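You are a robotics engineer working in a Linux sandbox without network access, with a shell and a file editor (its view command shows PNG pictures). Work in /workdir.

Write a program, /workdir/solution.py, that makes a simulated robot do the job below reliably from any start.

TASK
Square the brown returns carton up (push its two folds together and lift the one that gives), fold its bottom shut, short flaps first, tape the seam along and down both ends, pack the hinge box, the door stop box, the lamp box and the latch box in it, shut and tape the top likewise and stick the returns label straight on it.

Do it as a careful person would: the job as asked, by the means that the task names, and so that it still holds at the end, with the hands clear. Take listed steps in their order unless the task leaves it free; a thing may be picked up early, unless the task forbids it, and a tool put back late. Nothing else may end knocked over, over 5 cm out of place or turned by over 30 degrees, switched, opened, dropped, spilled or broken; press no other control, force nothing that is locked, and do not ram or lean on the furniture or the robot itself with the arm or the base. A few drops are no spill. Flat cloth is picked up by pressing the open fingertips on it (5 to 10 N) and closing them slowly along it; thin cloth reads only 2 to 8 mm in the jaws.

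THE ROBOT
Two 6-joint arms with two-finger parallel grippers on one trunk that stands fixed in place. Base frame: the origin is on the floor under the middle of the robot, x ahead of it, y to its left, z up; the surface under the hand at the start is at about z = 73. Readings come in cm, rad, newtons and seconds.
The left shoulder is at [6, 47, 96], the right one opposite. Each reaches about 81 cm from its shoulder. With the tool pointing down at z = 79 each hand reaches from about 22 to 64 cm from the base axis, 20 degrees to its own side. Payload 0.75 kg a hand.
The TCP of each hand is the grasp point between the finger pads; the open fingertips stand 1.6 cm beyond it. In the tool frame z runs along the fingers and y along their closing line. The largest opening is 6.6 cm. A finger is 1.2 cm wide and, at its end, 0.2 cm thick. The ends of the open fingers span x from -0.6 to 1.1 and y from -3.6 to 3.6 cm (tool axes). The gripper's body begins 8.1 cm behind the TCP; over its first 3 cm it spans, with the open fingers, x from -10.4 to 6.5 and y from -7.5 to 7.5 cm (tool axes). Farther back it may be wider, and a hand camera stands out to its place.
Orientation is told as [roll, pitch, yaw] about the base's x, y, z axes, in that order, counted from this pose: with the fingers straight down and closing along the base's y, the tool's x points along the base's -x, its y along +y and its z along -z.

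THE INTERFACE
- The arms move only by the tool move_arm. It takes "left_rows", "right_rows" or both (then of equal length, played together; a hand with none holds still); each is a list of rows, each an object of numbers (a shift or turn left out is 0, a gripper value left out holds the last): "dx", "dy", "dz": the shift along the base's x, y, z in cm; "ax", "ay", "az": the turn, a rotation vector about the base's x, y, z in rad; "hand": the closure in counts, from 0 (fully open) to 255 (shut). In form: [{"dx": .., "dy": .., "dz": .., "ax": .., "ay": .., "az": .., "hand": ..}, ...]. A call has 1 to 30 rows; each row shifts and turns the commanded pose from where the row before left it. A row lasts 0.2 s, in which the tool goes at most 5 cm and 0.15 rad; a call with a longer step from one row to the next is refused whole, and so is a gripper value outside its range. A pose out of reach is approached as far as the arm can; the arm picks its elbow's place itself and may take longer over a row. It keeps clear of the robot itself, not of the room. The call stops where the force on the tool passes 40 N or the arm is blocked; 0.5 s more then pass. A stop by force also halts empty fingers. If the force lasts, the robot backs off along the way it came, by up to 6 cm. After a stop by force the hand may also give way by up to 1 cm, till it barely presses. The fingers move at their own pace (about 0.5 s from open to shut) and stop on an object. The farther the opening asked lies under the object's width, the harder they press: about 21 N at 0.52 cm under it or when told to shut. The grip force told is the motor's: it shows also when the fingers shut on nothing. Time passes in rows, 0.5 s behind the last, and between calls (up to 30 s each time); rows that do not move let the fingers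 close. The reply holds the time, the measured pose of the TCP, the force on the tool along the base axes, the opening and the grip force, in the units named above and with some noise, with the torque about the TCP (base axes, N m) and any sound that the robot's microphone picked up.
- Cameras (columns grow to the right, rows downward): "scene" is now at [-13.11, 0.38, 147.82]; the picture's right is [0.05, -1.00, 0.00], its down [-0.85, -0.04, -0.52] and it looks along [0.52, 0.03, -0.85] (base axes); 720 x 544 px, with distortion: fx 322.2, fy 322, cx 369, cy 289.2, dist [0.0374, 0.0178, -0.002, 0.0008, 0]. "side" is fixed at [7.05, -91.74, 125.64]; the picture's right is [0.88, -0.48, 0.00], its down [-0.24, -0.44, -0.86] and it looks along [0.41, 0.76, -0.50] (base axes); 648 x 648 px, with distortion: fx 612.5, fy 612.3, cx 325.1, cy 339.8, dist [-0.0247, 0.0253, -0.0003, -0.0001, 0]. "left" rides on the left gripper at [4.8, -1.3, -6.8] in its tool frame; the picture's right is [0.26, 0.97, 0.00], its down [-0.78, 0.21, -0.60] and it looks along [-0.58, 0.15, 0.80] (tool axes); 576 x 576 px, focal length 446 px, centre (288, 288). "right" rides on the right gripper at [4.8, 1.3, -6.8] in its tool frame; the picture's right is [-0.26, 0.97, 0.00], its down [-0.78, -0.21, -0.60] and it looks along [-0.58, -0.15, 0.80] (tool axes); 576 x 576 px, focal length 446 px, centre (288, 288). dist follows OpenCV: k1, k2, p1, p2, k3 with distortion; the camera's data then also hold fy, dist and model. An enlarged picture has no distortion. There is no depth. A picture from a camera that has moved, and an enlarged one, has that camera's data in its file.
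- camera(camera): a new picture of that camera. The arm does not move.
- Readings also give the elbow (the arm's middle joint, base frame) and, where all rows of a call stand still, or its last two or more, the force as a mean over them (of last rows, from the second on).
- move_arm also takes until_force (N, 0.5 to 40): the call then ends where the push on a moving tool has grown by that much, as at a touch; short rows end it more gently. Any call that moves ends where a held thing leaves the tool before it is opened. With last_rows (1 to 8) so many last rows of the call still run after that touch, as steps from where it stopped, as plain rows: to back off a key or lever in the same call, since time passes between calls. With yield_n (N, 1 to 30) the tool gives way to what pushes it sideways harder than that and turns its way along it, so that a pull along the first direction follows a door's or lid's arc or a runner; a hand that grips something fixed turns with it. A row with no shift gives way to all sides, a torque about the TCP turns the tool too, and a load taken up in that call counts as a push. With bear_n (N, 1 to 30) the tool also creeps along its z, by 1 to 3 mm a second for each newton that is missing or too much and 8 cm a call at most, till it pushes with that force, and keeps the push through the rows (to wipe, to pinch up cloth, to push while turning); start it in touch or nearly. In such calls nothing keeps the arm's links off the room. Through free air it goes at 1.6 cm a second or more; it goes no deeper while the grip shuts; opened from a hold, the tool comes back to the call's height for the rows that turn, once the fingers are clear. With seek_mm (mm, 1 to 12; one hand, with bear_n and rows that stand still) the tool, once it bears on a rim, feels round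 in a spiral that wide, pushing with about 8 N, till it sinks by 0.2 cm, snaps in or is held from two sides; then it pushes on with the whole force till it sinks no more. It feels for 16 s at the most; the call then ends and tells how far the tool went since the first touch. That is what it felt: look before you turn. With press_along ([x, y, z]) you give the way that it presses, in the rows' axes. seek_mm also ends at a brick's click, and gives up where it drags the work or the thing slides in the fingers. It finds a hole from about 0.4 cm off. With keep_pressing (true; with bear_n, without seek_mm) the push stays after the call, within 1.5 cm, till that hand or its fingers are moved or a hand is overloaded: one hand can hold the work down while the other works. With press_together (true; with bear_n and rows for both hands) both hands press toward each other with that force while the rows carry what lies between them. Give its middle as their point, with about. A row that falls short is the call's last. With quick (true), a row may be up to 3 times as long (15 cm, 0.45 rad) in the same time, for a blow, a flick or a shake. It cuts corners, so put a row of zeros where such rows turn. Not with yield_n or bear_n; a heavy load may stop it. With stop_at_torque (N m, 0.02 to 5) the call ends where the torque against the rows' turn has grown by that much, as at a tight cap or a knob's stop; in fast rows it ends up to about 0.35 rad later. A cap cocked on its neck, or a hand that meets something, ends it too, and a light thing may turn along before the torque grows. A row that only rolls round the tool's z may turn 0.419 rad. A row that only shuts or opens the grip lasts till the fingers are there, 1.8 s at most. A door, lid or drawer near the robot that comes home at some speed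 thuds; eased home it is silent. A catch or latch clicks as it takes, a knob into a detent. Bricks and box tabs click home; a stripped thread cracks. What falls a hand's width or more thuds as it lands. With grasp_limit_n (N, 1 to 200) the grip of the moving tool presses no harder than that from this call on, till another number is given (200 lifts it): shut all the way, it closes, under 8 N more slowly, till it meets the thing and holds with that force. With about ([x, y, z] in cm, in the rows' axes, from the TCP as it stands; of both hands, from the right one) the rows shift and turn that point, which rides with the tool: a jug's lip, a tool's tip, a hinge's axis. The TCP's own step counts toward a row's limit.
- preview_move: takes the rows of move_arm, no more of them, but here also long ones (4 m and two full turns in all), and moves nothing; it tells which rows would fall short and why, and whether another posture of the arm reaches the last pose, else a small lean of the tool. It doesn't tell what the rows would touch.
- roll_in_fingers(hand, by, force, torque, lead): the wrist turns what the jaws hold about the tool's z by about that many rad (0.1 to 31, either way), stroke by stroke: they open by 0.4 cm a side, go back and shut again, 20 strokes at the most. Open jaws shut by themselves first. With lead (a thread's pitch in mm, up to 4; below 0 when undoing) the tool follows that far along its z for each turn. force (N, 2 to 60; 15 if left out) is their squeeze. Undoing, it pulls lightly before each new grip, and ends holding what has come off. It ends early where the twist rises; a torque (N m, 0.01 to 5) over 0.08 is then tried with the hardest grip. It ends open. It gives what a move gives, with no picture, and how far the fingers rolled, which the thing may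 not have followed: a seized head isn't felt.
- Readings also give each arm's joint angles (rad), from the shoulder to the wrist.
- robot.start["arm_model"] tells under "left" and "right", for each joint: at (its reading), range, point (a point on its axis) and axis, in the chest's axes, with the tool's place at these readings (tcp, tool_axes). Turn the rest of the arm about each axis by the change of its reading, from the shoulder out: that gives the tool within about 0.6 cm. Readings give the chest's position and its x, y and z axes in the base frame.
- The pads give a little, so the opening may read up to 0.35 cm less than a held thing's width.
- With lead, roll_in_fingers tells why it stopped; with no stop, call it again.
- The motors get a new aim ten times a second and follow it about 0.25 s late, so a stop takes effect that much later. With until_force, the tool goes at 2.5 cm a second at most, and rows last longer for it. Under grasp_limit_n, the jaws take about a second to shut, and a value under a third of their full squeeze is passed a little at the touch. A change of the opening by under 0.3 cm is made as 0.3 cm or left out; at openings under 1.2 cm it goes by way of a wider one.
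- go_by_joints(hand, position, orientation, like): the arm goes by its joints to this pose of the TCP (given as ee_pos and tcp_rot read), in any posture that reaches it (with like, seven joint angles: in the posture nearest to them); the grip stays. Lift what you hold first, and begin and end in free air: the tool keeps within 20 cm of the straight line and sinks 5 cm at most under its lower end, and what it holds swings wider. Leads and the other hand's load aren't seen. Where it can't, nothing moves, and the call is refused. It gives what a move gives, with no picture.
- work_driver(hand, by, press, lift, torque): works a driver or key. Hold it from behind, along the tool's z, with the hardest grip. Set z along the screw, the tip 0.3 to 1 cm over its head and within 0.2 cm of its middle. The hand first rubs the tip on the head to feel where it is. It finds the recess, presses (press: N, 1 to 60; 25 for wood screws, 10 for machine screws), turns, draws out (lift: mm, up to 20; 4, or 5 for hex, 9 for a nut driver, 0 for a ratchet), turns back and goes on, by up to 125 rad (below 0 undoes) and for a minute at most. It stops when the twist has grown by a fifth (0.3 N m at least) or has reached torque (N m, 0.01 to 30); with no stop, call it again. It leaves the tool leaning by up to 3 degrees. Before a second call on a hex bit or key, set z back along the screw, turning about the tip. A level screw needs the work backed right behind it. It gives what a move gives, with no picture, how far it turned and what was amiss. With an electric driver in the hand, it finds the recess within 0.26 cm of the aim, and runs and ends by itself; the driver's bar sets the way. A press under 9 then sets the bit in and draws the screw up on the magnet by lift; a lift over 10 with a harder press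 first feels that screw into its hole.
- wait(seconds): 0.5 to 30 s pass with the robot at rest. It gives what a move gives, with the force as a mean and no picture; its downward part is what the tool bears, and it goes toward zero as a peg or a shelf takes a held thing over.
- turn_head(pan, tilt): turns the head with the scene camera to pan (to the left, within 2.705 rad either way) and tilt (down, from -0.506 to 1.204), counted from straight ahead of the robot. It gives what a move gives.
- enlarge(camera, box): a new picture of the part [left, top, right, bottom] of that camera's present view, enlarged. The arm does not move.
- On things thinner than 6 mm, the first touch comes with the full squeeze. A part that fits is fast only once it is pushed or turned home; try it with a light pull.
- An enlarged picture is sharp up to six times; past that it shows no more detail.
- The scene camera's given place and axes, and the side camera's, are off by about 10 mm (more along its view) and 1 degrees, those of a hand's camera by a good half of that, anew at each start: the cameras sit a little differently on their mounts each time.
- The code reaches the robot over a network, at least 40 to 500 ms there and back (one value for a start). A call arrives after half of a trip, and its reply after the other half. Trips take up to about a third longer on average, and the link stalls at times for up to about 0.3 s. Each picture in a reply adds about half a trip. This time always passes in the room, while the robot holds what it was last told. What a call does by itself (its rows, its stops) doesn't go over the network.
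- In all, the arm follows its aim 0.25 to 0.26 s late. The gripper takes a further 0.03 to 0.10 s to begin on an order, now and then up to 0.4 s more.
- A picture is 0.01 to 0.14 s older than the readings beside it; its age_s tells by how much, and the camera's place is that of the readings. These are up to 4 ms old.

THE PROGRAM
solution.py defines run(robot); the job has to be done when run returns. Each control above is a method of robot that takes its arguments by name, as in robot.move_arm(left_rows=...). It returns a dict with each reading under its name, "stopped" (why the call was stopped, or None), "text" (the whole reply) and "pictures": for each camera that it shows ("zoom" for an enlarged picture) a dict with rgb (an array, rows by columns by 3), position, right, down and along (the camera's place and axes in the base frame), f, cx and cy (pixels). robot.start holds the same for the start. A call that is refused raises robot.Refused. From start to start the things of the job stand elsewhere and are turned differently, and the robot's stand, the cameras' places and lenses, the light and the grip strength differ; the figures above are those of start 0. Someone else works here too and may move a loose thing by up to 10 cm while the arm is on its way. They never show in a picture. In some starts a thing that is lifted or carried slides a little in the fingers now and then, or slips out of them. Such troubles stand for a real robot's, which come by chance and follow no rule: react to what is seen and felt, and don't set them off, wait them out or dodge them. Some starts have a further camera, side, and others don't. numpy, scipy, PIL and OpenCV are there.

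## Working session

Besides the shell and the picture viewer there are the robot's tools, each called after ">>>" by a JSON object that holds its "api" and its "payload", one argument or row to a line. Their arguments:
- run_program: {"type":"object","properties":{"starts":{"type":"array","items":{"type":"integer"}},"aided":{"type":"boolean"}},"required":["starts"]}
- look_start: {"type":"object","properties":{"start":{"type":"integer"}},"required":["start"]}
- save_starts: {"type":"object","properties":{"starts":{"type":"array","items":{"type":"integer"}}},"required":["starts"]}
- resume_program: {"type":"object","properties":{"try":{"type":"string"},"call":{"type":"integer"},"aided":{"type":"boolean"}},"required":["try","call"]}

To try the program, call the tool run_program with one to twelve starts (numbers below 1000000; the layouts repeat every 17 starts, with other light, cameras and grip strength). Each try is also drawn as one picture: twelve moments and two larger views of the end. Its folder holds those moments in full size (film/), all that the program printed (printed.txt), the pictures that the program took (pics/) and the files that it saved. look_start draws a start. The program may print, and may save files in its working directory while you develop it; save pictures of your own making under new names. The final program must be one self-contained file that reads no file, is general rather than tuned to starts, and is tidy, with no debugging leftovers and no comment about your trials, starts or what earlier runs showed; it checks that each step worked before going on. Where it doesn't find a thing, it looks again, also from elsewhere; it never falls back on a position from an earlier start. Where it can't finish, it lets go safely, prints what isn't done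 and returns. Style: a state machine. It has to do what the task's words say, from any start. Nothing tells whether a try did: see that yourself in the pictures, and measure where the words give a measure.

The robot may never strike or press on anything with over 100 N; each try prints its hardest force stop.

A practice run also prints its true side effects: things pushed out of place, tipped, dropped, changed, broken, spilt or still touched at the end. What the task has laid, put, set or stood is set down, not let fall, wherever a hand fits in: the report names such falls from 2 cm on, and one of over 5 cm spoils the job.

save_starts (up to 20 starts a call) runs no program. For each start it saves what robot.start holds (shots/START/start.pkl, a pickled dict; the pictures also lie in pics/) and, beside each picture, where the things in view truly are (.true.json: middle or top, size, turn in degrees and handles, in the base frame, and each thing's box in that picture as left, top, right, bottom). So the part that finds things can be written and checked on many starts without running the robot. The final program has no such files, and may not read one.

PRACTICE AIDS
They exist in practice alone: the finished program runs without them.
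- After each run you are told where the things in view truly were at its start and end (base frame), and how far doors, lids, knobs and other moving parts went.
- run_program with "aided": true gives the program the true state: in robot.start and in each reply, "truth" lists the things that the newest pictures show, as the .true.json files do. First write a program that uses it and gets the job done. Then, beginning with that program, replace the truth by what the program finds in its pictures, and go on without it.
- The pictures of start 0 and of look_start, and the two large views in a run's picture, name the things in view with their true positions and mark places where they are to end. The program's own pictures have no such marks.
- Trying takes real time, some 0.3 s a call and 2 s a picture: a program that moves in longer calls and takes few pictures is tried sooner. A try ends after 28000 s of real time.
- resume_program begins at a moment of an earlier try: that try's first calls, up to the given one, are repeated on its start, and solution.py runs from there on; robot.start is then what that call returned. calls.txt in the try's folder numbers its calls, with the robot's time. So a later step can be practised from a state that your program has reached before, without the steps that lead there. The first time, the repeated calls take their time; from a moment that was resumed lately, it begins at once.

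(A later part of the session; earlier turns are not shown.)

```bash
cd /workdir && cat src/a_base.py src/b_arms.py
```

```text
"""Set up, pack, tape and label a returns carton with two arms.

Lengths are in cm and forces in N. Joint angles are in rad, all other angles in degrees.
"""
import itertools
from dataclasses import dataclass, field, replace
from typing import NamedTuple

import cv2
import numpy as np
from scipy.optimize import least_squares
from scipy.spatial.transform import Rotation

X, Y, Z = np.eye(3)
LEFT, RIGHT = HANDS = ("left", "right")
BENCH = 73.0
JAW = 6.6


class Trouble(Exception):
    """A step did not go as planned; the state machine looks again and goes on from what it sees."""


# ---------------------------------------------------------------- geometry

def sin(a):
    return np.sin(np.radians(a))


def cos(a):
    return np.cos(np.radians(a))


def wrap(a, period=360):
    return (a + period / 2) % period - period / 2


def norm(v):
    return np.linalg.norm(v, axis=-1)


def unit(v):
    return np.asarray(v, float) / norm(v)[..., None]


def heading(az):
    return np.stack([cos(az), sin(az), np.zeros_like(az, float)], -1)


def azimuth(v):
    return np.degrees(np.arctan2(v[..., 1], v[..., 0]))


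def level(p, z=0.0):
    return np.array([p[0], p[1], z])


def exp(v):
    return Rotation.from_rotvec(v).as_matrix()


def log(R):
    return Rotation.from_matrix(R).as_rotvec()


def turn(axis, angle):
    return exp(np.radians(angle) * np.asarray(axis, float))


def axes(z, y):
    z = unit(z)
    y = unit(y - z * (y @ z))
    return np.stack([np.cross(y, z), y, z], 1)


def tool(az, tilt, roll=0):
    """Tool axes: pointing toward az, tilt off straight down; at roll 0 the jaws close level."""
    return axes(sin(tilt) * heading(az) - cos(tilt) * Z, heading(az + 90)) @ turn(Z, roll)


class Pose(NamedTuple):
    p: np.ndarray
    R: np.ndarray

    def at(self, local):
        return self.p + np.asarray(local, float) @ self.R.T

    def local(self, point):
        return (np.asarray(point, float) - self.p) @ self.R

    def shifted(self, by):
        return Pose(self.p + by, self.R)

    def back(self, by):
        return self.shifted(-by * self.R[:, 2])

    def turned(self, axis, angle, about):
        R = turn(axis, angle)
        return Pose(about + R @ (self.p - about), R @ self.R)

    def toward(self, other, share):
        return Pose(self.p + share * (other.p - self.p), exp(share * log(other.R @ self.R.T)) @ self.R)

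    def __matmul__(self, other):
        return Pose(self.at(other.p), self.R @ other.R)

    def inverse(self):
        return Pose(-self.p @ self.R, self.R.T)


def placing(local, point, R):
    """The pose with axes R whose local point lies at the given one."""
    return Pose(np.asarray(point, float) - R @ np.asarray(local, float), R)


def tip(point, R, side=0, opening=JAW):
    """The pose with the fingertips' middle, or with one fingertip, at a point."""
    return placing((0, side * opening / 2, 1.6), point, R)


# ---------------------------------------------------------------- arm model

SHOULDER = {LEFT: np.array([6, 47, 96.0]), RIGHT: np.array([6, -47, 96.0])}
MIRROR = {LEFT: np.array([-1, 1, 1, -1, 1, -1]), RIGHT: np.ones(6)}
LOWEST = np.array([-3.05, -1.81, 0.3, -3.02, -1.8, -3.02])
HIGHEST = np.array([3.05, 1.2, 3.05, 3.02, 2.16, 3.02])
STIFFNESS = np.array([85, 270, 200, 55, 75, 22.0])
SAG = np.array([0, 2.7, 1.9, 10, 7.5, 0]) / 1000
FRICTION = np.array([4.3, 5.5, 8.5, 4, 3.2, 6.5]) / 1000
LOAD_FRICTION = np.array([0, 0.9, 0, 0, 0, 0]) / 1000
DOWN = np.diag([-1.0, 1, -1])


def spin(axis, angle):
    i, j = (axis + 1) % 3, (axis + 2) % 3
    R = np.zeros(np.shape(angle) + (3, 3))
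    R[..., axis, axis] = 1
    R[..., i, i] = R[..., j, j] = np.cos(angle)
    R[..., j, i] = np.sin(angle)
    R[..., i, j] = -R[..., j, i]
    return R


def links(hand, q):
    """Elbow, wrist and the axes behind each joint, for one posture or many."""
    q = q * MIRROR[hand]
    frames = list(itertools.accumulate((spin(a, q[..., j]) for j, a in enumerate((2, 1, 1, 2, 1, 2))), np.matmul))
    elbow = SHOULDER[hand] + frames[1] @ np.array([6, 0, 30.0])
    return elbow, elbow + 30 * frames[2][..., 2], frames


def forward(hand, q):
    _, wrist, frames = links(hand, q)
    return Pose(wrist + 20 * frames[5][..., 2], frames[5])


def inverse(hand, pose):
    """Both postures for a pose, whatever the joints' ranges; none where it is too far."""
    w = pose.p - 20 * pose.R[:, 2] - SHOULDER[hand]
    d, upper = norm(w), np.hypot(6, 30)
    if not 2 < d < upper + 29.99:
        return []
    bend = np.arctan2(6, 30)
    q1 = np.arctan2(w[1], w[0])
    q2 = np.arctan2(np.hypot(w[0], w[1]), w[2]) - np.arccos((upper ** 2 + d * d - 900) / (2 * upper * d)) - bend
    q3 = np.pi - np.arccos((upper ** 2 + 900 - d * d) / (60 * upper)) + bend
    M = (spin(2, q1) @ spin(1, q2 + q3)).T @ pose.R
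    return [MIRROR[hand] * [q1, q2, q3, np.arctan2(s * M[1, 2], s * M[0, 2]), s * np.arccos(np.clip(M[2, 2], -1, 1)),
                            np.arctan2(s * M[2, 1], -s * M[2, 0])] for s in (1, -1)]


def joint_room(q):
    return np.minimum(q - LOWEST, HIGHEST - q).min(-1)


def reaches(hand, pose):
    return any(joint_room(q) > 0.12 for q in inverse(hand, pose))


def nearest_posture(hand, pose, q):
    """The posture for a pose that the arm comes to from q without a jump."""
    options = [q + wrap(s - q, 2 * np.pi) for s in inverse(hand, pose)]
    return min(options, key=lambda s: abs(s - q).sum(), default=None)


def between(start, poses, step, twist):
    """The straight way through the poses, in short steps."""
    out = []
    for goal in poses:
        n = steps_needed(start, goal, step, twist)
        out += [start.toward(goal, (i + 1) / n) for i in range(n)]
        start = goal
    return out


def steps_needed(a, b, step, twist):
    return max(1, int(np.ceil(max(norm(b.p - a.p) / step, norm(log(b.R @ a.R.T)) / twist) - 1e-6)))


def follow(hand, q, poses):
    """The postures along the straight way through the poses; None where it leaves the arm's reach."""
    out = [q]
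    for pose in between(forward(hand, q), poses, 2, 0.08):
        out.append(nearest_posture(hand, pose, out[-1]))
        if out[-1] is None:
            return None
    return np.array(out)


def raised(hand, pose, by, q=None):
    """A pose lifted straight up, and leant outward as little as the wrist needs (coming from q, if given)."""
    top = pose.shifted(by * Z)
    axis = unit(np.cross(top.p - SHOULDER[hand], Z))
    for lean in (0, 8, 16, 28, 45):
        leant = top.turned(axis, lean, top.p)
        ways = [follow(hand, start, [leant]) for start in (inverse(hand, leant) if q is None else [q])]
        if any(way is not None and joint_room(way[-1]) > 0.05 for way in ways):
            return leant
    return top


def joint_torques(hand, q, point, force):
    elbow, wrist, frames = links(hand, q)
    origins = np.array([SHOULDER[hand]] * 2 + [elbow] + [wrist] * 3)
    directions = np.array([R[:, a] for R, a in zip(frames, (2, 1, 1, 2, 1, 2))]) * MIRROR[hand][:, None]
    return np.cross(directions, (point - origins) / 100) @ force


def weight_torques(hand, q):
    elbow, wrist, frames = links(hand, q)
    index = np.arange(6)
    return (joint_torques(hand, q, wrist + frames[5] @ [-1.5, 0, 10], -10 * Z)
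            + joint_torques(hand, q, (elbow + wrist) / 2, -8 * Z) * (index < 3)
            + joint_torques(hand, q, (elbow + SHOULDER[hand]) / 2, -6 * Z) * (index < 2))


# ---------------------------------------------------------------- keeping clear

class Block(NamedTuple):
    pose: Pose
    half: np.ndarray


def block(centre, size, az=0.0):
    return Block(Pose(np.asarray(centre, float), turn(Z, az)), np.asarray(size, float) / 2)


FURNITURE = [block((60, 0, BENCH - 10), (120, 240, 20)), block((-3, 0, 73.3), (40, 124, 20))]


def hand_balls(hand, opening):
    """Balls (x, y, z, radius) round the gripper in the tool frame."""
    y = opening / 2
    balls = [(x, s * (y + dy), z, r) for s in (1, -1) for x, dy, z, r in (
        (0.1, 0.1, 1.1, 0.6), (0, 0.4, -0.6, 1.1), (0, 0.8, -2.8, 1.7), (0, 1.3, -5.6, 2.3))]
    balls += [(x, y, -9.4, 1.9) for x in (-1.9, 1.3) for y in (-5.9, -3, 0, 3, 5.9)]
    balls += [(5.2, 1.4 if hand == RIGHT else -1.4, -7.9, 1.7), (-8.8, 0, -12, 3.3), (-5, 0, -12.5, 2.5)]
    balls += [(0, 0, z, 3.8) for z in (-13.5, -17, -21)]
    return np.array(balls)


def arm_balls(hand, q, carried):
    """Centres and radii of the balls round an arm, for one posture or many."""
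    elbow, wrist, frames = links(hand, q)
    R = frames[5]
    centres = (wrist + 20 * R[..., 2])[..., None, :] + carried[:, :3] @ np.swapaxes(R, -1, -2)
    share = np.linspace(0, 0.85, 6)[:, None]
    fore = elbow[..., None, :] + share * (wrist - elbow)[..., None, :]
    upper = elbow[..., None, :] + share[1:4] * (SHOULDER[hand] - elbow)[..., None, :]
    return np.concatenate([centres, fore, upper], -2), np.r_[carried[:, 3], [3.6] * 9]


class Space:
    """What one arm has to keep clear of."""

    def __init__(self, hand, carried, blocks, other=None):
        self.hand, self.carried, self.other = hand, carried, other
        self.origins = np.array([b.pose.p for b in blocks])
        self.axes = np.array([b.pose.R for b in blocks])
        self.halves = np.array([b.half for b in blocks])

    def gaps(self, q):
        """The balls' centres, and the gap from each ball to each obstacle."""
        centres, radii = arm_balls(self.hand, q, self.carried)
        out = abs(np.einsum("...bi,bij->...bj", centres[..., None, :] - self.origins, self.axes)) - self.halves
        gaps = norm(np.maximum(out, 0)) + np.minimum(out.max(-1), 0)
        if self.other is not None:
            apart = (norm(centres[..., None, :] - self.other[0]) - self.other[1]).min(-1)
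            gaps = np.concatenate([gaps, apart[..., None]], -1)
        return centres, gaps - radii[:, None]

    def room(self, q):
        """The least gap, but for that between the fingers and the bench."""
        gaps = self.gaps(q)[1]
        gaps[..., :8, 0] = np.inf
        return gaps.min()

    def path(self, start, goal, rng, margin=2.5):
        """Postures to pass on straight joint moves from start to goal, or None."""
        ends = [self.gaps(start), self.gaps(goal)]

        def free(a, b):
            q = np.linspace(a, b, int(abs(b - a) @ [30, 30, 25, 10, 12, 8]) + 3)
            for part in (q[::5], q):
                centres, gaps = self.gaps(part)
                need = np.minimum(*(g + 0.2 * norm(centres - c)[..., None] - 0.6 for c, g in ends))
                if (gaps < np.minimum(need, margin)).any():
                    return False
            return True

        def length(*way):
            return sum(norm((b - a) * [3, 3, 2, 1, 1, 0.7]) for a, b in zip(way, way[1:]))

        if free(start, goal):
            return [goal]
        firsts, lasts = [], []
        lifted = [nearest_posture(self.hand, raised(self.hand, forward(self.hand, q), by, q), q)
                  for q in (start, goal) for by in (6, 12, 18)]
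        for spread in (0.12, 0.25, 0.45, 0.8):
            vias = start + rng.uniform(-0.1, 1.1, (120, 1)) * (goal - start)
            vias += spread * (rng.normal(size=vias.shape) * [0.7, 0.5, 0.7, 1, 1, 1] - [0, 0.5, 0, 0, 0, 0])
            vias = np.array([q for q in lifted if q is not None and spread < 0.2] + list(vias))
            if start[4] * goal[4] > 0:
                vias = vias[vias[:, 4] * np.sign(goal[4]) > min(0.35, abs(start[4]), abs(goal[4]))]
            for via in sorted(vias[joint_room(vias) > 0.1], key=lambda v: length(start, v, goal)):
                first, last = free(start, via), free(via, goal)
                if first and last:
                    return [via, goal]
                firsts += [via] * first
                lasts += [via] * last
            pairs = sorted(itertools.product(firsts, lasts), key=lambda ab: length(start, *ab, goal))
            for a, b in pairs[:150]:
                if free(a, b):
                    return [a, b, goal]
        return None


# ---------------------------------------------------------------- the arms

class Refusal(Trouble):
    """The robot has refused a call, and nothing has moved."""


class Push(NamedTuple):
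    """A pose at which the hand also pushes with a force, at the TCP or at another point."""
    pose: Pose
    force: np.ndarray = np.zeros(3)
    point: np.ndarray = None


class Arms:
    """Moves the soft arms, making up for their sag and friction, and keeps their readings."""

    def __init__(self, robot):
        self.robot, self.reply = robot, robot.start
        self.rng = np.random.default_rng(0)
        self.aim = {h: self.pose(h) for h in HANDS}
        self.goal = {h: Push(self.pose(h)) for h in HANDS}
        self.drift = {h: np.zeros(6) for h in HANDS}
        self.bias = {h: np.zeros(3) for h in HANDS}
        self.load = {h: np.zeros((0, 4)) for h in HANDS}
        self.weight = {h: (np.zeros(3), 0.0) for h in HANDS}
        self.sounds = ""

    def pose(self, hand):
        R = Rotation.from_euler("xyz", self.reply[hand + "_tcp_rot"]).as_matrix() @ DOWN
        return Pose(np.array(self.reply[hand + "_ee_pos"], float), R)

    def posture(self, hand):
        return np.delete(np.array(self.reply[hand + "_joint angles"], float), 2)

    def opening(self, hand):
        return self.reply[hand + "_gripper_width"]

    def force(self, hand):
        return np.array(self.reply[hand + "_force"], float)

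    def carry(self, hand, balls=(), middle=np.zeros(3), weight=0.0):
        """Notes the balls round what a hand holds, and its weight."""
        self.load[hand], self.weight[hand] = np.reshape(balls, (-1, 4)), (middle, weight)

    def carried(self, hand, opening=None):
        return np.vstack([hand_balls(hand, self.opening(hand) if opening is None else opening), self.load[hand]])

    def balls(self, hand):
        return arm_balls(hand, self.posture(hand), self.carried(hand))

    def swept(self, hand, poses):
        """The balls that an arm passes through on its way from where it is through the poses."""
        way = follow(hand, self.posture(hand), poses)
        if way is None:
            raise Trouble(f"the {hand} arm can't follow its way")
        centres, radii = arm_balls(hand, way[::4], self.carried(hand))
        return centres.reshape(-1, 3), np.tile(radii, len(centres))

    def room(self, hand, poses, blocks, opening=JAW, other=None):
        """How well a hand can go through the poses: its least gap, or less where a joint comes near its end."""
        space = Space(hand, self.carried(hand, opening), FURNITURE + list(blocks), other)
        ways = [follow(hand, q, poses[1:]) for q in inverse(hand, poses[0])]
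        return max((min(space.room(way), 12 * joint_room(way).min()) for way in ways if way is not None), default=-99)

    def leeway(self, hand, poses):
        """How far the joints stay from their ends, and the wrist from being straight, on the way through the poses."""
        ways = [follow(hand, q, poses[1:]) for q in inverse(hand, poses[0])]
        return max((min(joint_room(way).min(), abs(way[:, 4]).min()) for way in ways if way is not None), default=-1)

    def call(self, name, **arguments):
        try:
            self.reply = getattr(self.robot, name)(**arguments)
        except self.robot.Refused as refusal:
            raise Refusal(f"{name} was refused: {refusal}")
        self.sounds += " ".join(line for line in self.reply["text"].splitlines() if line.startswith("heard"))
        return self.reply["stopped"] or ("out of reach" if "out of reach" in self.reply["text"] else None)

    def heard(self):
        """The sounds since this was last asked."""
        sounds, self.sounds = self.sounds, ""
        return sounds

    def take_stock(self, hand):
        """Starts afresh from where the hand stands, after a move that the robot ended or steered."""
        self.aim[hand], self.goal[hand] = self.pose(hand), Push(self.pose(hand))
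        self.bias[hand] = np.zeros(3)

    def commanded(self, hand, q, drift, push):
        """The posture to command so that the arm stands at q, having moved that way, and pushes."""
        weight = weight_torques(hand, q)
        middle, load = self.weight[hand]
        torques = (joint_torques(hand, q, push.pose.p if push.point is None else push.point, push.force)
                   + joint_torques(hand, q, push.pose.at(middle), load * Z))
        return q - SAG * weight + drift * (FRICTION + LOAD_FRICTION * abs(weight)) + torques / STIFFNESS

    def commands(self, hand, pushes):
        q = nearest_posture(hand, self.goal[hand].pose, self.posture(hand))
        q, drift, out = self.posture(hand) if q is None else q, self.drift[hand], []
        for push in pushes:
            last, q = q, nearest_posture(hand, push.pose, q)
            if q is None or joint_room(q) < -0.03 and abs(q[4]) > 0.35:
                raise Trouble(f"the {hand} arm can't reach {push.pose.p.round()}")
            drift = np.clip(drift + (q - last) / 0.003, -1, 1)
            command = self.commanded(hand, q, drift, push)
            command[2] = max(command[2], 0.3)
            out.append(forward(hand, command).shifted(self.bias[hand]))
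        return out, drift

    def move(self, left=None, right=None, step=2.0, twist=0.09, grip=None, rest=0, **options):
        """Moves the hands in step along straight ways through poses or pushes; tells why it ended early."""
        ways = {h: [w] if isinstance(w, tuple) else list(w) for h, w in zip(HANDS, (left, right)) if w is not None}
        count = max(map(len, ways.values()))
        last, fine = {h: self.goal[h] for h in ways}, {h: [] for h in ways}
        for i in range(count):
            goals = {h: w[min(i, len(w) - 1)] for h, w in ways.items()}
            goals = {h: g if isinstance(g, Push) else Push(g) for h, g in goals.items()}
            n = max(max(steps_needed(last[h].pose, g.pose, step, twist), int(norm(g.force - last[h].force) / 4))
                    for h, g in goals.items())
            for h, g in goals.items():
                for share in np.arange(1, n + 1) / n:
                    pose = last[h].pose.toward(g.pose, share)
                    point = None if g.point is None else pose.at(g.pose.local(g.point))
                    fine[h].append(Push(pose, last[h].force + share * (g.force - last[h].force), point))
            last = goals
        planned = {h: self.commands(h, fine[h] + fine[h][-1:] * rest) for h in ways}
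        for h in ways:
            self.goal[h], self.drift[h] = last[h], planned[h][1]
        return self.send({h: planned[h][0] for h in ways}, grip or {}, options)

    def send(self, aims, grip, options):
        rows = {h: [] for h in aims}
        for i in range(len(next(iter(aims.values())))):
            n = max(steps_needed(self.aim[h], aims[h][i], 4.5, 0.14) for h in aims)
            for h in aims:
                old, self.aim[h] = self.aim[h], aims[h][i]
                values = np.r_[self.aim[h].p - old.p, log(self.aim[h].R @ old.R.T)] / n
                rows[h] += [row(values, grip.get(h))] * n
        for i in range(0, len(rows[h]), 30):
            stop = self.call("move_arm", **{h + "_rows": r[i:i + 30] for h, r in rows.items()}, **options)
            if stop or "bear_n" in options:
                for h in aims:
                    self.take_stock(h)
            if stop:
                return stop
        return None

    def glide(self, left=None, right=None, **options):
        """Like move, for ways on which nothing should stop the hands."""
        stop = self.move(left, right, **options)
        if stop:
            raise Trouble(f"a move ended early: {stop}")

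    def error(self, hand):
        """How far the TCP, or the point that pushes, still has to go."""
        pose, _, point = self.goal[hand]
        local = np.zeros(3) if point is None else pose.local(point)
        return pose.at(local) - self.pose(hand).at(local)

    def steer(self, hand, across):
        """Makes up, from the next move on, for what the hand is off in one direction."""
        self.bias[hand] = self.bias[hand] + 0.7 * np.clip(self.error(hand) @ across, -0.8, 0.8) * across

    def settle(self, *hands, tolerance=0.25, tries=2, limit=2.0, free=None):
        """Corrects what is left between the hands and their goals, except along the free direction."""
        for _ in range(tries):
            off = {h: self.error(h) if free is None else self.error(h) - free * (self.error(h) @ free) for h in hands}
            off = {h: e for h, e in off.items() if norm(e) > tolerance}
            if not off:
                break
            for h, e in off.items():
                bias = self.bias[h] + e
                self.bias[h] = bias * min(1, limit / norm(bias))
            self.glide(**{h: self.goal[h] for h in off})

    def reach(self, left=None, right=None, tolerance=0.25, **options):
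        self.glide(left, right, **options)
        self.settle(*(h for h, way in zip(HANDS, (left, right)) if way is not None), tolerance=tolerance)

    def press(self, hand, pose, force, point=None, within=2.0):
        """Pushes on from a pose till the hand bears with the force; gives the pose at which it does."""
        way, gone = unit(force), 0.0
        for _ in range(8):
            self.glide(**{hand: Push(pose.shifted(gone * way), force, None if point is None else point + gone * way)}, step=0.5)
            ahead = -self.error(hand) @ way
            gone += ahead
            if abs(ahead) < 0.12:
                return pose.shifted(gone * way)
            if gone > within:
                break
        raise Trouble(f"the {hand} hand finds nothing to press on")

    def track(self, hand, pushes, tolerance=0.5, tries=2, limit=2.5):
        """Goes through pushes one by one, and pushes harder or less where the hand stays off them."""
        for push in pushes:
            self.glide(**{hand: push}, step=1.5)
            self.settle(hand, tolerance=tolerance, tries=tries, limit=limit)

    def rise(self, hand, by):
        self.glide(**{hand: raised(hand, self.pose(hand), by, self.posture(hand))})

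    def grip(self, hand, opening, limit=200):
        """Sets the jaws to an opening, or shuts them with a force up to the limit; gives the opening reached."""
        self.call("move_arm", **{hand + "_rows": [{"hand": closure(opening)}]}, grasp_limit_n=limit)
        return self.opening(hand)

    def wait(self, seconds=0.5):
        self.call("wait", seconds=seconds)

    def best_posture(self, hand, poses, gently=False):
        """The posture at the first pose from which the rest are followed best, and its worth."""
        best = None, -np.inf
        for q in inverse(hand, poses[0]):
            way = follow(hand, q, poses[1:])
            if way is not None and joint_room(way).min() > 0:
                jump = abs(np.diff(way, axis=0)).max(initial=0)
                worth = min(joint_room(way).min(), 0.4) - 0.3 * max(jump - 0.3, 0)
                best = max(best, (q, worth - (0.06 if gently else 0.02) * abs(q - self.posture(hand)).sum()), key=lambda b: b[1])
        return best

    def travel(self, hand, poses, blocks, gently=False):
        """Takes a hand round the blocks to the first pose, in a posture that suits the later ones."""
        poses = [poses] if isinstance(poses, Pose) else poses
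        goal = self.best_posture(hand, poses, gently)[0]
        if goal is None:
            raise Trouble(f"the {hand} arm has no posture for {poses[0].p.round()}")
        space = Space(hand, self.carried(hand), FURNITURE + list(blocks), self.balls(LEFT if hand == RIGHT else RIGHT))
        self.bias[hand] = np.zeros(3)
        for margin in (2.5, 1.2, 4):
            path = space.path(self.posture(hand), goal, self.rng, margin)
            try:
                if path is not None:
                    return self.pass_through(hand, path, gently)
            except Refusal:
                continue
        raise Trouble(f"the {hand} arm has no free way to {poses[0].p.round()}")

    def pass_through(self, hand, path, gently):
        for start, end in zip([self.posture(hand)] + path, path):
            way = np.linspace(start, end, int(abs(end - start).max() / 0.1) + 2)
            if gently and abs(way[:, 4]).min() > 0.2:
                self.glide(**{hand: [forward(hand, q) for q in way[1:]]}, step=4, twist=0.12)
                continue
            for q in np.linspace(start, end, int(abs(end - start).max() / (0.6 if gently else 1.3)) + 2)[1:]:
                self.swing(hand, q)

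    def swing(self, hand, q):
        drift, goal = np.clip((q - self.posture(hand)) / 0.02, -1, 1), Push(forward(hand, q))
        command = np.clip(self.commanded(hand, q, drift, goal), LOWEST, HIGHEST)
        aim = forward(hand, command)
        stop = self.call("go_by_joints", hand=hand, position=aim.p.tolist(), like=np.insert(command, 2, 0).tolist(),
                         orientation=Rotation.from_matrix(aim.R @ DOWN).as_euler("xyz").tolist())
        self.aim[hand], self.goal[hand], self.drift[hand] = aim, goal, drift
        if stop:
            self.take_stock(hand)
            raise Trouble(f"the {hand} arm was stopped on its way: {stop}")

    def middle(self):
        return (self.pose(LEFT).p + self.pose(RIGHT).p) / 2

    def carry_between(self, frames, force):
        """Both hands press toward each other while the point between them moves as the frames do."""
        rows = [row(np.r_[b.p - a.p, log(b.R @ a.R.T)]) for a, b in zip(frames, frames[1:])]
        for i in range(0, len(rows), 30):
            stop = self.call("move_arm", left_rows=rows[i:i + 30], right_rows=rows[i:i + 30], bear_n=force,
                             press_together=True, about=(self.middle() - self.pose(RIGHT).p).tolist())
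            for hand in HANDS:
                self.take_stock(hand)
            if stop:
                raise Trouble(f"the carry ended early: {stop}")


def closure(opening):
    return int(np.clip(255 * (1 - opening / JAW), 0, 255))


def row(values, opening=None):
    out = dict(zip(("dx", "dy", "dz", "ax", "ay", "az"), map(float, values)))
    return out if opening is None else {**out, "hand": closure(opening)}
```

```bash
cd /workdir && cat src/c_things.py && sed -n 1,330p src/e_job.py
```

```text
# ---------------------------------------------------------------- the things of the job

LONG, WIDE, FLAP, CARD, SPREAD = 24.0, 17.0, 8.5, 0.35, 12.5
WALL = np.array([10.1, 10.1, 9.4, 9.4])
SPAN = np.array([LONG, LONG, WIDE, WIDE])
PANEL_HALVES = np.vstack([np.c_[SPAN + CARD, WALL, [CARD] * 4]] + [np.c_[SPAN - 0.6, [FLAP] * 4, [CARD] * 4]] * 2) / 2
NEAR, FAR, LEFT_END, RIGHT_END = range(4)
CORNERS = np.array([(-1, -1), (1, -1), (1, 1), (-1, 1)])


class Carton(NamedTuple):
    """The tube's middle and turn, its corner angle, and the flaps at the end being worked on and at the other end.

    Its axes are e (along the long walls, to the right), m (from the near wall to the far one) and u (toward the end
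    being worked on). At roll 0 that end is up, at roll 90 it faces the robot. A flap is shut at 90.
    """
    x: float
    y: float
    yaw: float
    roll: float = 0.0
    corner: float = 90.0
    near: float = 0.0
    far: float = 0.0
    left: float = 0.0
    right: float = 0.0
    other_near: float = 0.0
    other_far: float = 0.0
    other_left: float = 0.0
    other_right: float = 0.0

    @property
    def pose(self):
        return Pose(carton_panels(np.array(self))[0][:4].mean(0), turn(Z, self.yaw) @ turn(X, self.roll))

    @property
    def e(self):
        return heading(self.yaw)

    @property
    def m(self):
        return heading(self.yaw + 90)

    @property
    def lid(self):
        """The frame in the middle of the working end, level with the hinges of its long flaps."""
        return self.pose @ Pose(WALL[0] / 2 * Z, np.eye(3))

    def but(self, **changes):
        return self._replace(**changes)

    def toward(self, other, share):
        return Carton(*np.array(self) + share * (np.array(other) - self))

    def at_place_of(self, other):
        return self.but(x=other.x, y=other.y, yaw=other.yaw)

    def lies_at(self, other, distance, angle):
        return np.hypot(self.x - other.x, self.y - other.y) < distance and abs(self.yaw - other.yaw) < angle

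    def pushed(self, side, along, distance):
        """The places that the standing carton slides through when a wall is pushed at a point along it."""
        way = [self]
        for _ in range(6):
            now, wall = way[-1], way[-1].wall(side)
            lever = np.cross(wall.R[:, 2], wall.at((along, 0, 0)) - now.pose.p)[2]
            step = distance / 6 / (1 + (lever / SPREAD) ** 2)
            way.append(now.but(x=now.x - step * wall.R[0, 2], y=now.y - step * wall.R[1, 2],
                               yaw=now.yaw + np.degrees(step * lever / SPREAD ** 2)))
        return way

    def turned_over(self):
        return Carton(self.x, self.y, self.yaw, wrap(self.roll + 180), 180 - self.corner, self.other_far,
                      self.other_near, self.other_left, self.other_right, self.far, self.near, self.left, self.right)

    def blocks(self):
        return [Block(Pose(p, R), half) for p, R, half in zip(*carton_panels(np.array(self)), PANEL_HALVES)]

    def wall(self, side):
        return self.blocks()[side].pose

    def flap(self, side):
        return self.blocks()[4 + side].pose


def carton_panels(v):
    """Middles and axes (along, across, outward) of the 4 walls and 8 flaps, for one carton or many, on the bench."""
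    c, s, zero = cos(v[..., 4]), sin(v[..., 4]), np.zeros_like(v[..., 4])
    d, side = np.stack([c, s, zero], -1), np.stack([-s, c, zero], -1)
    e, m, u = (np.broadcast_to(a, d.shape) for a in (X, Y, Z))
    along, out, up = np.stack([e, e, d, d], -2), np.stack([-m, m, side, -side], -2), np.stack([u] * 4, -2)
    wall = np.stack([-WIDE * d, WIDE * d, -LONG * e, LONG * e], -2) / 2 + CARD / 2 * out
    middles, frames = [wall], [np.stack([along, up, out], -1)]
    for end, angle in ((up, v[..., 5:9, None]), (-up, v[..., 9:13, None])):
        across = cos(angle) * end - sin(angle) * out
        middles.append(wall + WALL[:, None] / 2 * end + FLAP / 2 * across)
        frames.append(np.stack([along, across, cos(angle) * out + sin(angle) * end], -1))
    R = spin(2, np.radians(v[..., 2])) @ spin(0, np.radians(v[..., 3]))
    middles, frames = np.concatenate(middles, -2) @ np.swapaxes(R, -1, -2), R[..., None, :, :] @ np.concatenate(frames, -3)
    lowest = (middles[..., 2] - (abs(frames[..., 2, :]) * PANEL_HALVES).sum(-1)).min(-1)
    return middles + np.stack([v[..., 0], v[..., 1], BENCH - lowest], -1)[..., None, :], frames


BOXES = {"hinge box": (6.4, 4.0, 3.0), "door stop box": (6.0, 4.0, 4.0), "lamp box": (5.0, 4.4, 5.8),
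         "latch box": (6.6, 3.6, 3.4)}
TRAY, TRAY_FLOOR = (20.0, 15.0, 1.2), 0.4
FEEDER, LABEL, LABEL_AHEAD = (11.8, 12.0, 7.5), (11.4, 7.6), 2.6

# The tape gun's frame lies in the middle of its handle: x toward the head, y to the side of the roll.
GUN_HEIGHT, GUN_WEIGHT, GUN_MIDDLE = 2.9, 4.0, np.array([11.5, 1.8, 0])
ROLL, ROLL_RADIUS = np.array([13.3, 3.25, 0]), 5.3
ROLLER, ROLLER_RADIUS = np.array([23.35, -3.3, 0]), 1.2
GUN_BALLS = np.array([(-4.5, 0, 0, 1.9), (-1.5, 0, 0, 1.9), (*ROLL, 5.9), (19.5, -1, 0, 3), (22.8, -2.4, 1.4, 2),
                      (22.8, -2.4, -1.4, 2)])


def standing(foot, size):
    """The block of a thing that stands on the origin of its frame."""
    return Block(foot.shifted(size[2] / 2 * Z), np.array(size) / 2)


def gun_blocks(gun):
    parts = [block((0, 0, -0.65), (12, 2, 4.5)), block((20, -1.5, 0), (9, 5, 5.8))]
    parts += [block(ROLL, (10.6, 5.3, 5.4), az) for az in (0, 60, 120)]
    return [Block(gun @ part.pose, part.half) for part in parts]


def feeder_blocks(label):
    """The feeder under a label, whose x points away from the edge that stands free."""
    return [Block(label @ Pose(np.array([LABEL_AHEAD, 0, -FEEDER[2] / 2]), np.eye(3)), np.array(FEEDER) / 2),
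            Block(label, np.array([*LABEL, 0.2]) / 2)]


def board_block(gun):
    """Where the leaning board with the leaflet may stand: beyond the tape gun's head."""
    return Block(placing((-5, 0, -25), (max(59, gun.p[0] + 25.5), -20, BENCH), turn(Y, 15)), np.array([5, 30, 25.0]))


def gap_between(points, blocks):
    """The least distance from the points to the blocks; below 0 inside one."""
    out = np.array([abs(b.pose.local(points)) - b.half for b in blocks])
    return (norm(np.maximum(out, 0)) + np.minimum(out.max(-1), 0)).min()


def outline(blocks):
    """Points along the edges of the blocks."""
    rim = np.concatenate([np.linspace(a, b, 6, endpoint=False) for a, b in zip(CORNERS, np.roll(CORNERS, -1, 0))])
    return np.concatenate([b.pose.at(np.c_[rim * b.half[:2], np.zeros(len(rim))]) for b in blocks])


# ---------------------------------------------------------------- the job

PARK = {LEFT: Pose(np.array([27, 50, 101.0]), tool(0, 10)), RIGHT: Pose(np.array([27, -54, 101.0]), tool(0, 10))}
FLAT = dict(roll=90, corner=2)
PINCH_X = 45.0
BOTTOM, TURNING, PACKING, TOP, LABELLING = range(5)


class Work:
    """What all steps share: the arms, the eyes, and what is known of the things."""

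    def __init__(self, robot):
        self.arms = Arms(robot)
        self.eyes = Eyes(self.arms)
        self.carton = self.gun = self.gun_home = self.tray = self.label = self.label_grasp = self.box_taken = None
        self.held = GUN_HELD.inverse()
        self.boxes, self.packed = {}, []
        self.stage, self.troubles = BOTTOM, 0
        self.squeeze, self.overbend, self.spread, self.lean = 18, 129, 15, 3.5
        self.gun_in_place, self.label_off = True, False

    @property
    def home(self):
        """Where the carton is worked on: clear of the tape gun, and out of the boxes' way or in both hands' reach."""
        y, yaw = (-28, -57) if self.stage == PACKING else (-22, -55)
        return Carton(38.5, max(y, self.gun_home.at(ROLL)[1] + 20.5), yaw)

    def others(self, *without):
        """The blocks of everything on the bench but the carton."""
        blocks = [box for name, box in self.boxes.items() if name not in without]
        blocks += [standing(self.tray, TRAY)] + [board_block(self.gun_home)] * ("board" not in without)
        blocks += feeder_blocks(self.label)[:1 if "label" in without else 2]
        return blocks + ([] if self.gun is None or "gun" in without else gun_blocks(self.gun))

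    def travel(self, hand, poses, *without, gently=False):
        self.arms.travel(hand, poses, self.others(*without) + self.carton.blocks(), gently)

    def park(self, *hands):
        for hand in hands or HANDS:
            if norm(self.arms.pose(hand).p - PARK[hand].p) > 3:
                self.travel(hand, PARK[hand])

    def look(self, **doubts):
        self.carton = self.eyes.carton(self.carton, **doubts)
        return self.carton

    def is_skewed(self, below=85.5):
        return self.stage == BOTTOM and self.carton.corner < below

    def unmoved(self):
        """Makes sure that nobody has moved the carton while the arms were on their way."""
        before = self.carton
        if not self.look(place=5, yaw=10).lies_at(before, 1.0, 5):
            raise Trouble("the carton has been moved")

    def best(self, what, options, room, cost=lambda option: 0, enough=2.0):
        """The option that leaves the most room, up to enough, for the least cost."""
        worth, choice, gap = -np.inf, None, -np.inf
        for option in sorted(options, key=cost):
            if enough - cost(option) <= worth:
                break
            left = room(option)
            if min(left, enough) - cost(option) > worth:
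                worth, choice, gap = min(left, enough) - cost(option), option, left
        if gap < -0.8:
            raise Trouble(f"there is no room to {what}")
        return choice

    def shove(self, goal):
        """Pushes the standing carton toward a place, with the fingertips on one of its walls."""
        arms, now, others = self.arms, self.carton, self.others()

        def fingers(way, side, along, hand, skew, tilt):
            walls = [c.wall(side) for c in way]
            poses = [tip(w.at((along, 1.5, 0.6)), tool(azimuth(-w.R[:, 2]) + skew, tilt)) for w in walls]
            return [poses[0].shifted(3 * walls[0].R[:, 2])] + poses

        def room(option):
            poses, hand = fingers(*option), option[3]
            return min(arms.room(hand, poses, others, 0), arms.room(hand, poses[:1], now.blocks(), 0),
                       gap_between(outline(option[0][-1].blocks()), others))

        def cost(option):
            end = option[0][-1]
            return 0.5 * np.hypot(end.x - goal.x, end.y - goal.y) + 0.17 * abs(end.yaw - goal.yaw) + abs(option[4]) / 90

        pushes = [(now.pushed(side, along, distance), side, along) for side in range(4)
                  for along in np.linspace(-0.4, 0.4, 9) * SPAN[side] for distance in (2, 4, 6, 8, 10, 12)]
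        option = self.best("push the carton", [(*push, *how) for push in pushes for how in
                                               itertools.product(HANDS[::-1], (0, 40, -40), (35, 55))], room, cost, 1.5)
        poses, hand = fingers(*option), option[3]
        arms.grip(hand, 0)
        self.travel(hand, poses)
        self.unmoved()
        arms.glide(**{hand: poses[1:]}, step=1)
        arms.glide(**{hand: poses[-1].back(4)})
        self.carton = option[0][-1]
        self.park(hand)


class Opening(Work):
    """From the flat carton to a square tube that stands with its bottom flaps up."""

    def fold_poses(self, carton):
        """The left fingertips as a stop at the left fold, and the right ones beside the right fold."""
        middle = level(carton.pose.p, BENCH) - 2 * carton.m
        return (tip(middle - 21.4 * carton.e, tool(carton.yaw + 10, 28, 90)),
                tip(middle + 22.1 * carton.e + 0.2 * Z, tool(carton.yaw + 180, 9, 180)))

    def opening_room(self, carton):
        stop, pusher = self.fold_poses(carton)
        others = self.others("board")
        return min(self.arms.room(LEFT, [stop.shifted(2 * carton.e), stop], others, 0),
                   self.arms.room(RIGHT, [pusher], others), gap_between(outline(carton.blocks()), others))

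    def drag_poses(self, carton):
        """Fingertips on the flat carton: the left ones near its left corner, the right ones beyond its middle."""
        middle = level(carton.pose.p, BENCH + 1.0)
        return {LEFT: tip(middle - 16 * carton.e - 9 * carton.m, tool(carton.yaw + 25, 12)),
                RIGHT: tip(middle + 3 * carton.e, tool(carton.yaw + 120, 4))}

    def drag_flat(self):
        """Draws the flat carton to where both hands get at its folds; it takes two hands to turn it."""
        arms, now = self.arms, self.look(place=5, yaw=10)
        start, others = self.drag_poses(now), self.others()

        def room(place):
            left = [start[LEFT], self.drag_poses(place)[LEFT]]
            return min(self.opening_room(place), np.inf if place.yaw == now.yaw else arms.room(LEFT, left, others, 0))

        places = [now.but(x=x, y=y, yaw=yaw) for x in np.arange(PINCH_X, 35, -2) for y in np.arange(-36, -2, 1.5)
                  for yaw in (now.yaw, -90)[:1 + (abs(now.yaw + 90) > 4)]]
        goal = self.best("open the carton", places, room,
                         lambda c: 0.07 * (PINCH_X - c.x) + 0.02 * abs(c.yaw + 90) + 0.02 * abs(c.y - now.y), 1.8)
        if room(now) > min(room(goal), 1.6) - 0.5 or now.lies_at(goal, 0.7, 3):
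            return self.open_up
        end = self.drag_poses(goal)
        if goal.yaw == now.yaw:
            del start[LEFT]
        for hand in start:
            arms.grip(hand, 0)
            self.travel(hand, [start[hand].shifted(5 * Z), start[hand], end[hand]])
        self.unmoved()
        arms.reach(**{hand: pose.shifted(0.8 * Z) for hand, pose in start.items()})
        height = {hand: arms.press(hand, pose, -8 * Z).p[2] for hand, pose in start.items()}
        arms.glide(**{h: Push(Pose(level(end[h].p, height[h]), end[h].R), -9 * Z)
                      for h in start}, step=1, twist=0.04)
        arms.glide(**{hand: arms.pose(hand).shifted(6 * Z) for hand in start})
        self.carton = goal
        self.park()
        return self.drag_flat

    def open_up(self):
        """Pushes the two folds together and lifts the right one, which gives."""
        arms, carton = self.arms, self.carton
        stop, pusher = self.fold_poses(carton)
        e = carton.e
        arms.grip(LEFT, 0)
        arms.grip(RIGHT, JAW)
        self.travel(LEFT, [stop.shifted(9 * Z), stop, stop.shifted(2 * e)])
        self.travel(RIGHT, [pusher.shifted(9 * Z), pusher, pusher.shifted(-13 * e + 16 * Z)])
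        self.unmoved()
        arms.reach(left=stop.shifted(0.8 * Z), right=pusher.shifted(0.8 * Z))
        stop = arms.press(LEFT, stop, -4 * Z)
        pusher = arms.press(RIGHT, pusher, -4 * Z).shifted(0.3 * Z)
        arms.glide(right=pusher.shifted(0.5 * Z))
        arms.reach(right=pusher, tolerance=0.1)
        arms.glide(left=Push(stop, -5 * Z + 4 * e), right=pusher.shifted(-2 * e), step=0.5)
        squeeze, self.squeeze = -self.squeeze * e, min(self.squeeze + 3, 26)
        pusher = arms.press(RIGHT, pusher.shifted(-2 * e), squeeze, within=4)
        swing = [pusher.shifted(WIDE * ((cos(a) - 1) * e + sin(a) * Z)) for a in range(80)]
        arms.glide(right=[Push(swing[a], squeeze) for a in (3, 6, 10, 14)], step=0.3)
        arms.glide(right=[Push(swing[a], squeeze * max(0, 1 - (a - 14) / 24)) for a in range(20, 45, 6)], step=1)
        if arms.error(RIGHT) @ e > -2:
            arms.glide(right=swing[50:75:6], step=1)
            arms.glide(right=[swing[a].shifted((74 - a) / 22 * e) for a in range(66, 10, -8)], step=1.5)
        else:
            arms.glide(right=[Push(swing[a], -5 * e) for a in (26, 14, 2)] + [swing[2].shifted(2 * e)], step=1)
        arms.glide(left=stop.shifted(-0.5 * e + 10 * Z), right=swing[18].shifted(3 * e + 9 * Z))
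        self.carton = carton.but(corner=15)
        self.park()
        if self.look(place=2, yaw=5, corner=12).corner < 10:
            raise Trouble("the carton has not opened")
        return self.push_out

    def raised_edge(self, carton):
        """The point on the free edge of the far flap that lies abreast of the carton's middle."""
        flap = carton.flap(FAR)
        return flap.at((flap.local(carton.pose.p)[0], FLAP / 2, 0))

    def push_out(self):
        """Pushes the half-open carton away from the platform, so that the hand fits in between."""
        now = self.carton
        goal = now.but(x=PINCH_X, y=now.y + (PINCH_X - now.x) * now.m[1])
        if now.x > PINCH_X - 0.8:
            return self.stand_up
        start, end = (tip(self.raised_edge(c) + 1.5 * c.e - 1.1 * c.m - 1.5 * Z, tool(c.yaw + 90, 0))
                      for c in (now, goal))
        start = start.shifted(-1.2 * now.m)
        self.arms.grip(RIGHT, JAW)
        self.travel(RIGHT, [start.shifted(6 * Z), start, end])
        self.arms.reach(right=[start, end], step=1, twist=0.04)
        self.arms.glide(right=[end.shifted(-now.m), end.shifted(-now.m + 7 * Z)])
        self.carton = goal
        self.park(RIGHT)
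        self.look(place=3, yaw=8, corner=5)
        return self.push_out

    def flap_pinch(self, carton, along, tilt, side=FAR):
        """The right hand holding a long flap of the standing carton from above."""
        return Pose(carton.flap(side).at((along, 2.9, 0)), tool(carton.yaw + 90, tilt, -90))

    def stand_up_way(self, stood, skew):
        """The right hand's way under the far flap, up with the carton and down to where it stands."""
        carton = self.carton
        edge, m = self.raised_edge(carton), carton.m
        R, skewed = tool(carton.yaw + 90, 40, -90), turn(Y, skew)
        under = [tip(edge + ahead * m + up * Z, R @ skewed, -np.sign(R[2, 1])) for ahead, up in
                 ((-1.2, 6), (-1.2, -1.1), (1.8, -3.3), (2.5, 1.6))]
        hanging = Pose(level(carton.pose.p, 103) - 1.3 * m, tool(carton.yaw + 90, 5, -90) @ skewed)
        rise = [(under[-1].toward(hanging, f), sin(75 * f) / sin(75)) for f in np.linspace(0.2, 1, 5)]
        rise = [Pose(level(pose.p, under[-1].p[2] + share * (103 - under[-1].p[2])), pose.R) for pose, share in rise]
        down = self.flap_pinch(stood, carton.wall(FAR).local(edge)[0], -10)
        return under, rise, [Pose(down.p, down.R @ skewed)]

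    def stand_up(self):
        """Pinches the far flap, lifts the carton by it and stands it on its top flaps."""
        arms, stood = self.arms, self.home.but(corner=26, far=-12)
        skew = self.best("take the far flap", (0, 15, 28), lambda s: 6 * arms.leeway(RIGHT, sum(self.stand_up_way(stood, s), [])),
                         lambda s: s / 80)
        under, rise, (down,) = self.stand_up_way(stood, skew)
        arms.grip(RIGHT, JAW)
        self.travel(RIGHT, under + rise + [down])
        self.unmoved()
        arms.glide(right=under[1:3], step=1.5)
        arms.glide(right=under[3], step=1)
        if not 0.05 < arms.grip(RIGHT, 0) < 1.5:
            raise Trouble("the far flap is not in the fingers")
        arms.glide(right=rise, step=1.5, twist=0.06)
        arms.glide(right=[down.shifted(3.5 * Z), down], step=1, twist=0.05)
        self.carton = stood
        if abs(self.look(place=3, yaw=10, corner=12, roll=12).roll) > 30:
            raise Trouble("the carton does not stand")
        arms.grip(RIGHT, 2.5)
        arms.reach(right=self.flap_pinch(self.look(place=2, yaw=5, corner=6, roll=8, flaps=10), 2, -3), step=1)
        return self.pinch_far_flap

    def wall_push(self, carton, how, gap=0.0):
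        """The shut left fingers on the left wall."""
        wall, (skew, tilt, roll) = carton.wall(LEFT_END), how
        R = tool(carton.yaw + (carton.corner - 100) / 2 + skew, tilt, roll)
        return Push(tip(wall.at((-3, 2.8, 0.5 + gap)), R), -3 * wall.R[:, 2] * (gap <= 0))

    def take_far_flap(self):
        arms, carton = self.arms, self.carton
        pinch = self.flap_pinch(carton, 2, 3)
        arms.grip(RIGHT, 4)
        self.travel(RIGHT, [raised(RIGHT, pinch, 5), pinch, self.flap_pinch(carton.at_place_of(self.home), 2, 0)])
        self.unmoved()
        arms.reach(right=pinch)
        return self.pinch_far_flap

    def pinch_far_flap(self):
        if self.arms.grip(RIGHT, 0) < 0.05:
            raise Trouble("the far flap is not in the fingers")
        return self.square_up

    def push_left_wall(self, along):
        """Pushes the left wall past square, further each time, while the right hand holds the far flap."""
        arms, now, others = self.arms, self.carton, self.others()
        way = [now.but(corner=a) for a in np.linspace(now.corner, self.overbend, 9)]
        after = now.but(corner=np.clip(self.overbend - 45, now.corner, 90))

        def poses(how):
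            return ([self.wall_push(now, how, 5).pose] + [self.wall_push(c, how).pose for c in way]
                    + [self.wall_push(after, how, gap).pose for gap in (1, 5)])

        how = self.best("push the left wall", list(itertools.product((0, -12, 12, -25), (60, 50, 70), (90, -90))),
                        lambda h: arms.room(LEFT, poses(h), others, 0), lambda h: abs(h[0]) / 40 + abs(h[1] - 60) / 50, 1.2)
        arms.grip(LEFT, 0)
        self.travel(LEFT, poses(how))
        arms.glide(left=self.wall_push(now, how, 1).pose)
        arms.glide([self.wall_push(c, how) for c in way], [self.flap_pinch(c, along, -2) for c in way], step=1.2)
        arms.glide(poses(how)[-2:], self.flap_pinch(after, along, -2), step=1.2)
        self.carton = after

    def square_up(self):
        """Draws the carton to its place by the far flap, squares it and lets go to see how it stays."""
        arms = self.arms
        along = self.carton.wall(FAR).local(arms.pose(RIGHT).p)[0]
        self.carton = self.carton.but(roll=0, far=-5).at_place_of(self.home)
        arms.glide(right=self.flap_pinch(self.carton, along, -2), step=1, twist=0.05)
        skewed = self.is_skewed()
        if skewed:
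            self.push_left_wall(along)
        arms.grip(RIGHT, 3)
        arms.wait(2.5)
        carton = self.look(place=3, yaw=8, corner=18 if skewed else 4, flaps=8)
        self.overbend += skewed * np.clip(0.85 * (91 - carton.corner), 0, 15)
        if self.is_skewed() or not carton.lies_at(self.home, 1.5, 4):
            arms.reach(right=self.flap_pinch(carton, 2, -3), step=1)
            return self.pinch_far_flap
        arms.rise(RIGHT, 6)
        self.park()
        return self.pack if self.stage == PACKING else self.fold_short_flaps


class Shutting(Work):
    """Folds the flaps at the upper end; the left hand ends up holding them down."""

    def spread_flap(self):
        """Bends a long flap outward that leans in, where it bars the way of the boxes and of the short flaps."""
        arms, carton = self.arms, self.carton
        angle, self.spread = -self.spread, min(self.spread + 5, 30)
        side, bent = (NEAR, carton.but(near=angle)) if carton.near > carton.far else (FAR, carton.but(far=angle))
        pinch, out = self.flap_pinch(carton, 0, 0, side), self.flap_pinch(bent, 0, -0.8 * angle if side == NEAR else 0.4 * angle, side)
        arms.grip(RIGHT, 4)
        self.travel(RIGHT, [raised(RIGHT, pinch, 5), pinch, out])
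        self.unmoved()
        arms.reach(right=pinch)
        if arms.grip(RIGHT, 0) < 0.05:
            raise Trouble("the long flap is not in the fingers")
        arms.glide(right=[Push(pinch, -8 * Z), Push(out, -8 * Z)], step=0.4, rest=4)
        arms.grip(RIGHT, 4)
        arms.rise(RIGHT, 6)
        self.carton = bent.toward(carton, 0.4)
        self.park(RIGHT)
        return self.pack if self.stage == PACKING else self.fold_short_flaps
```

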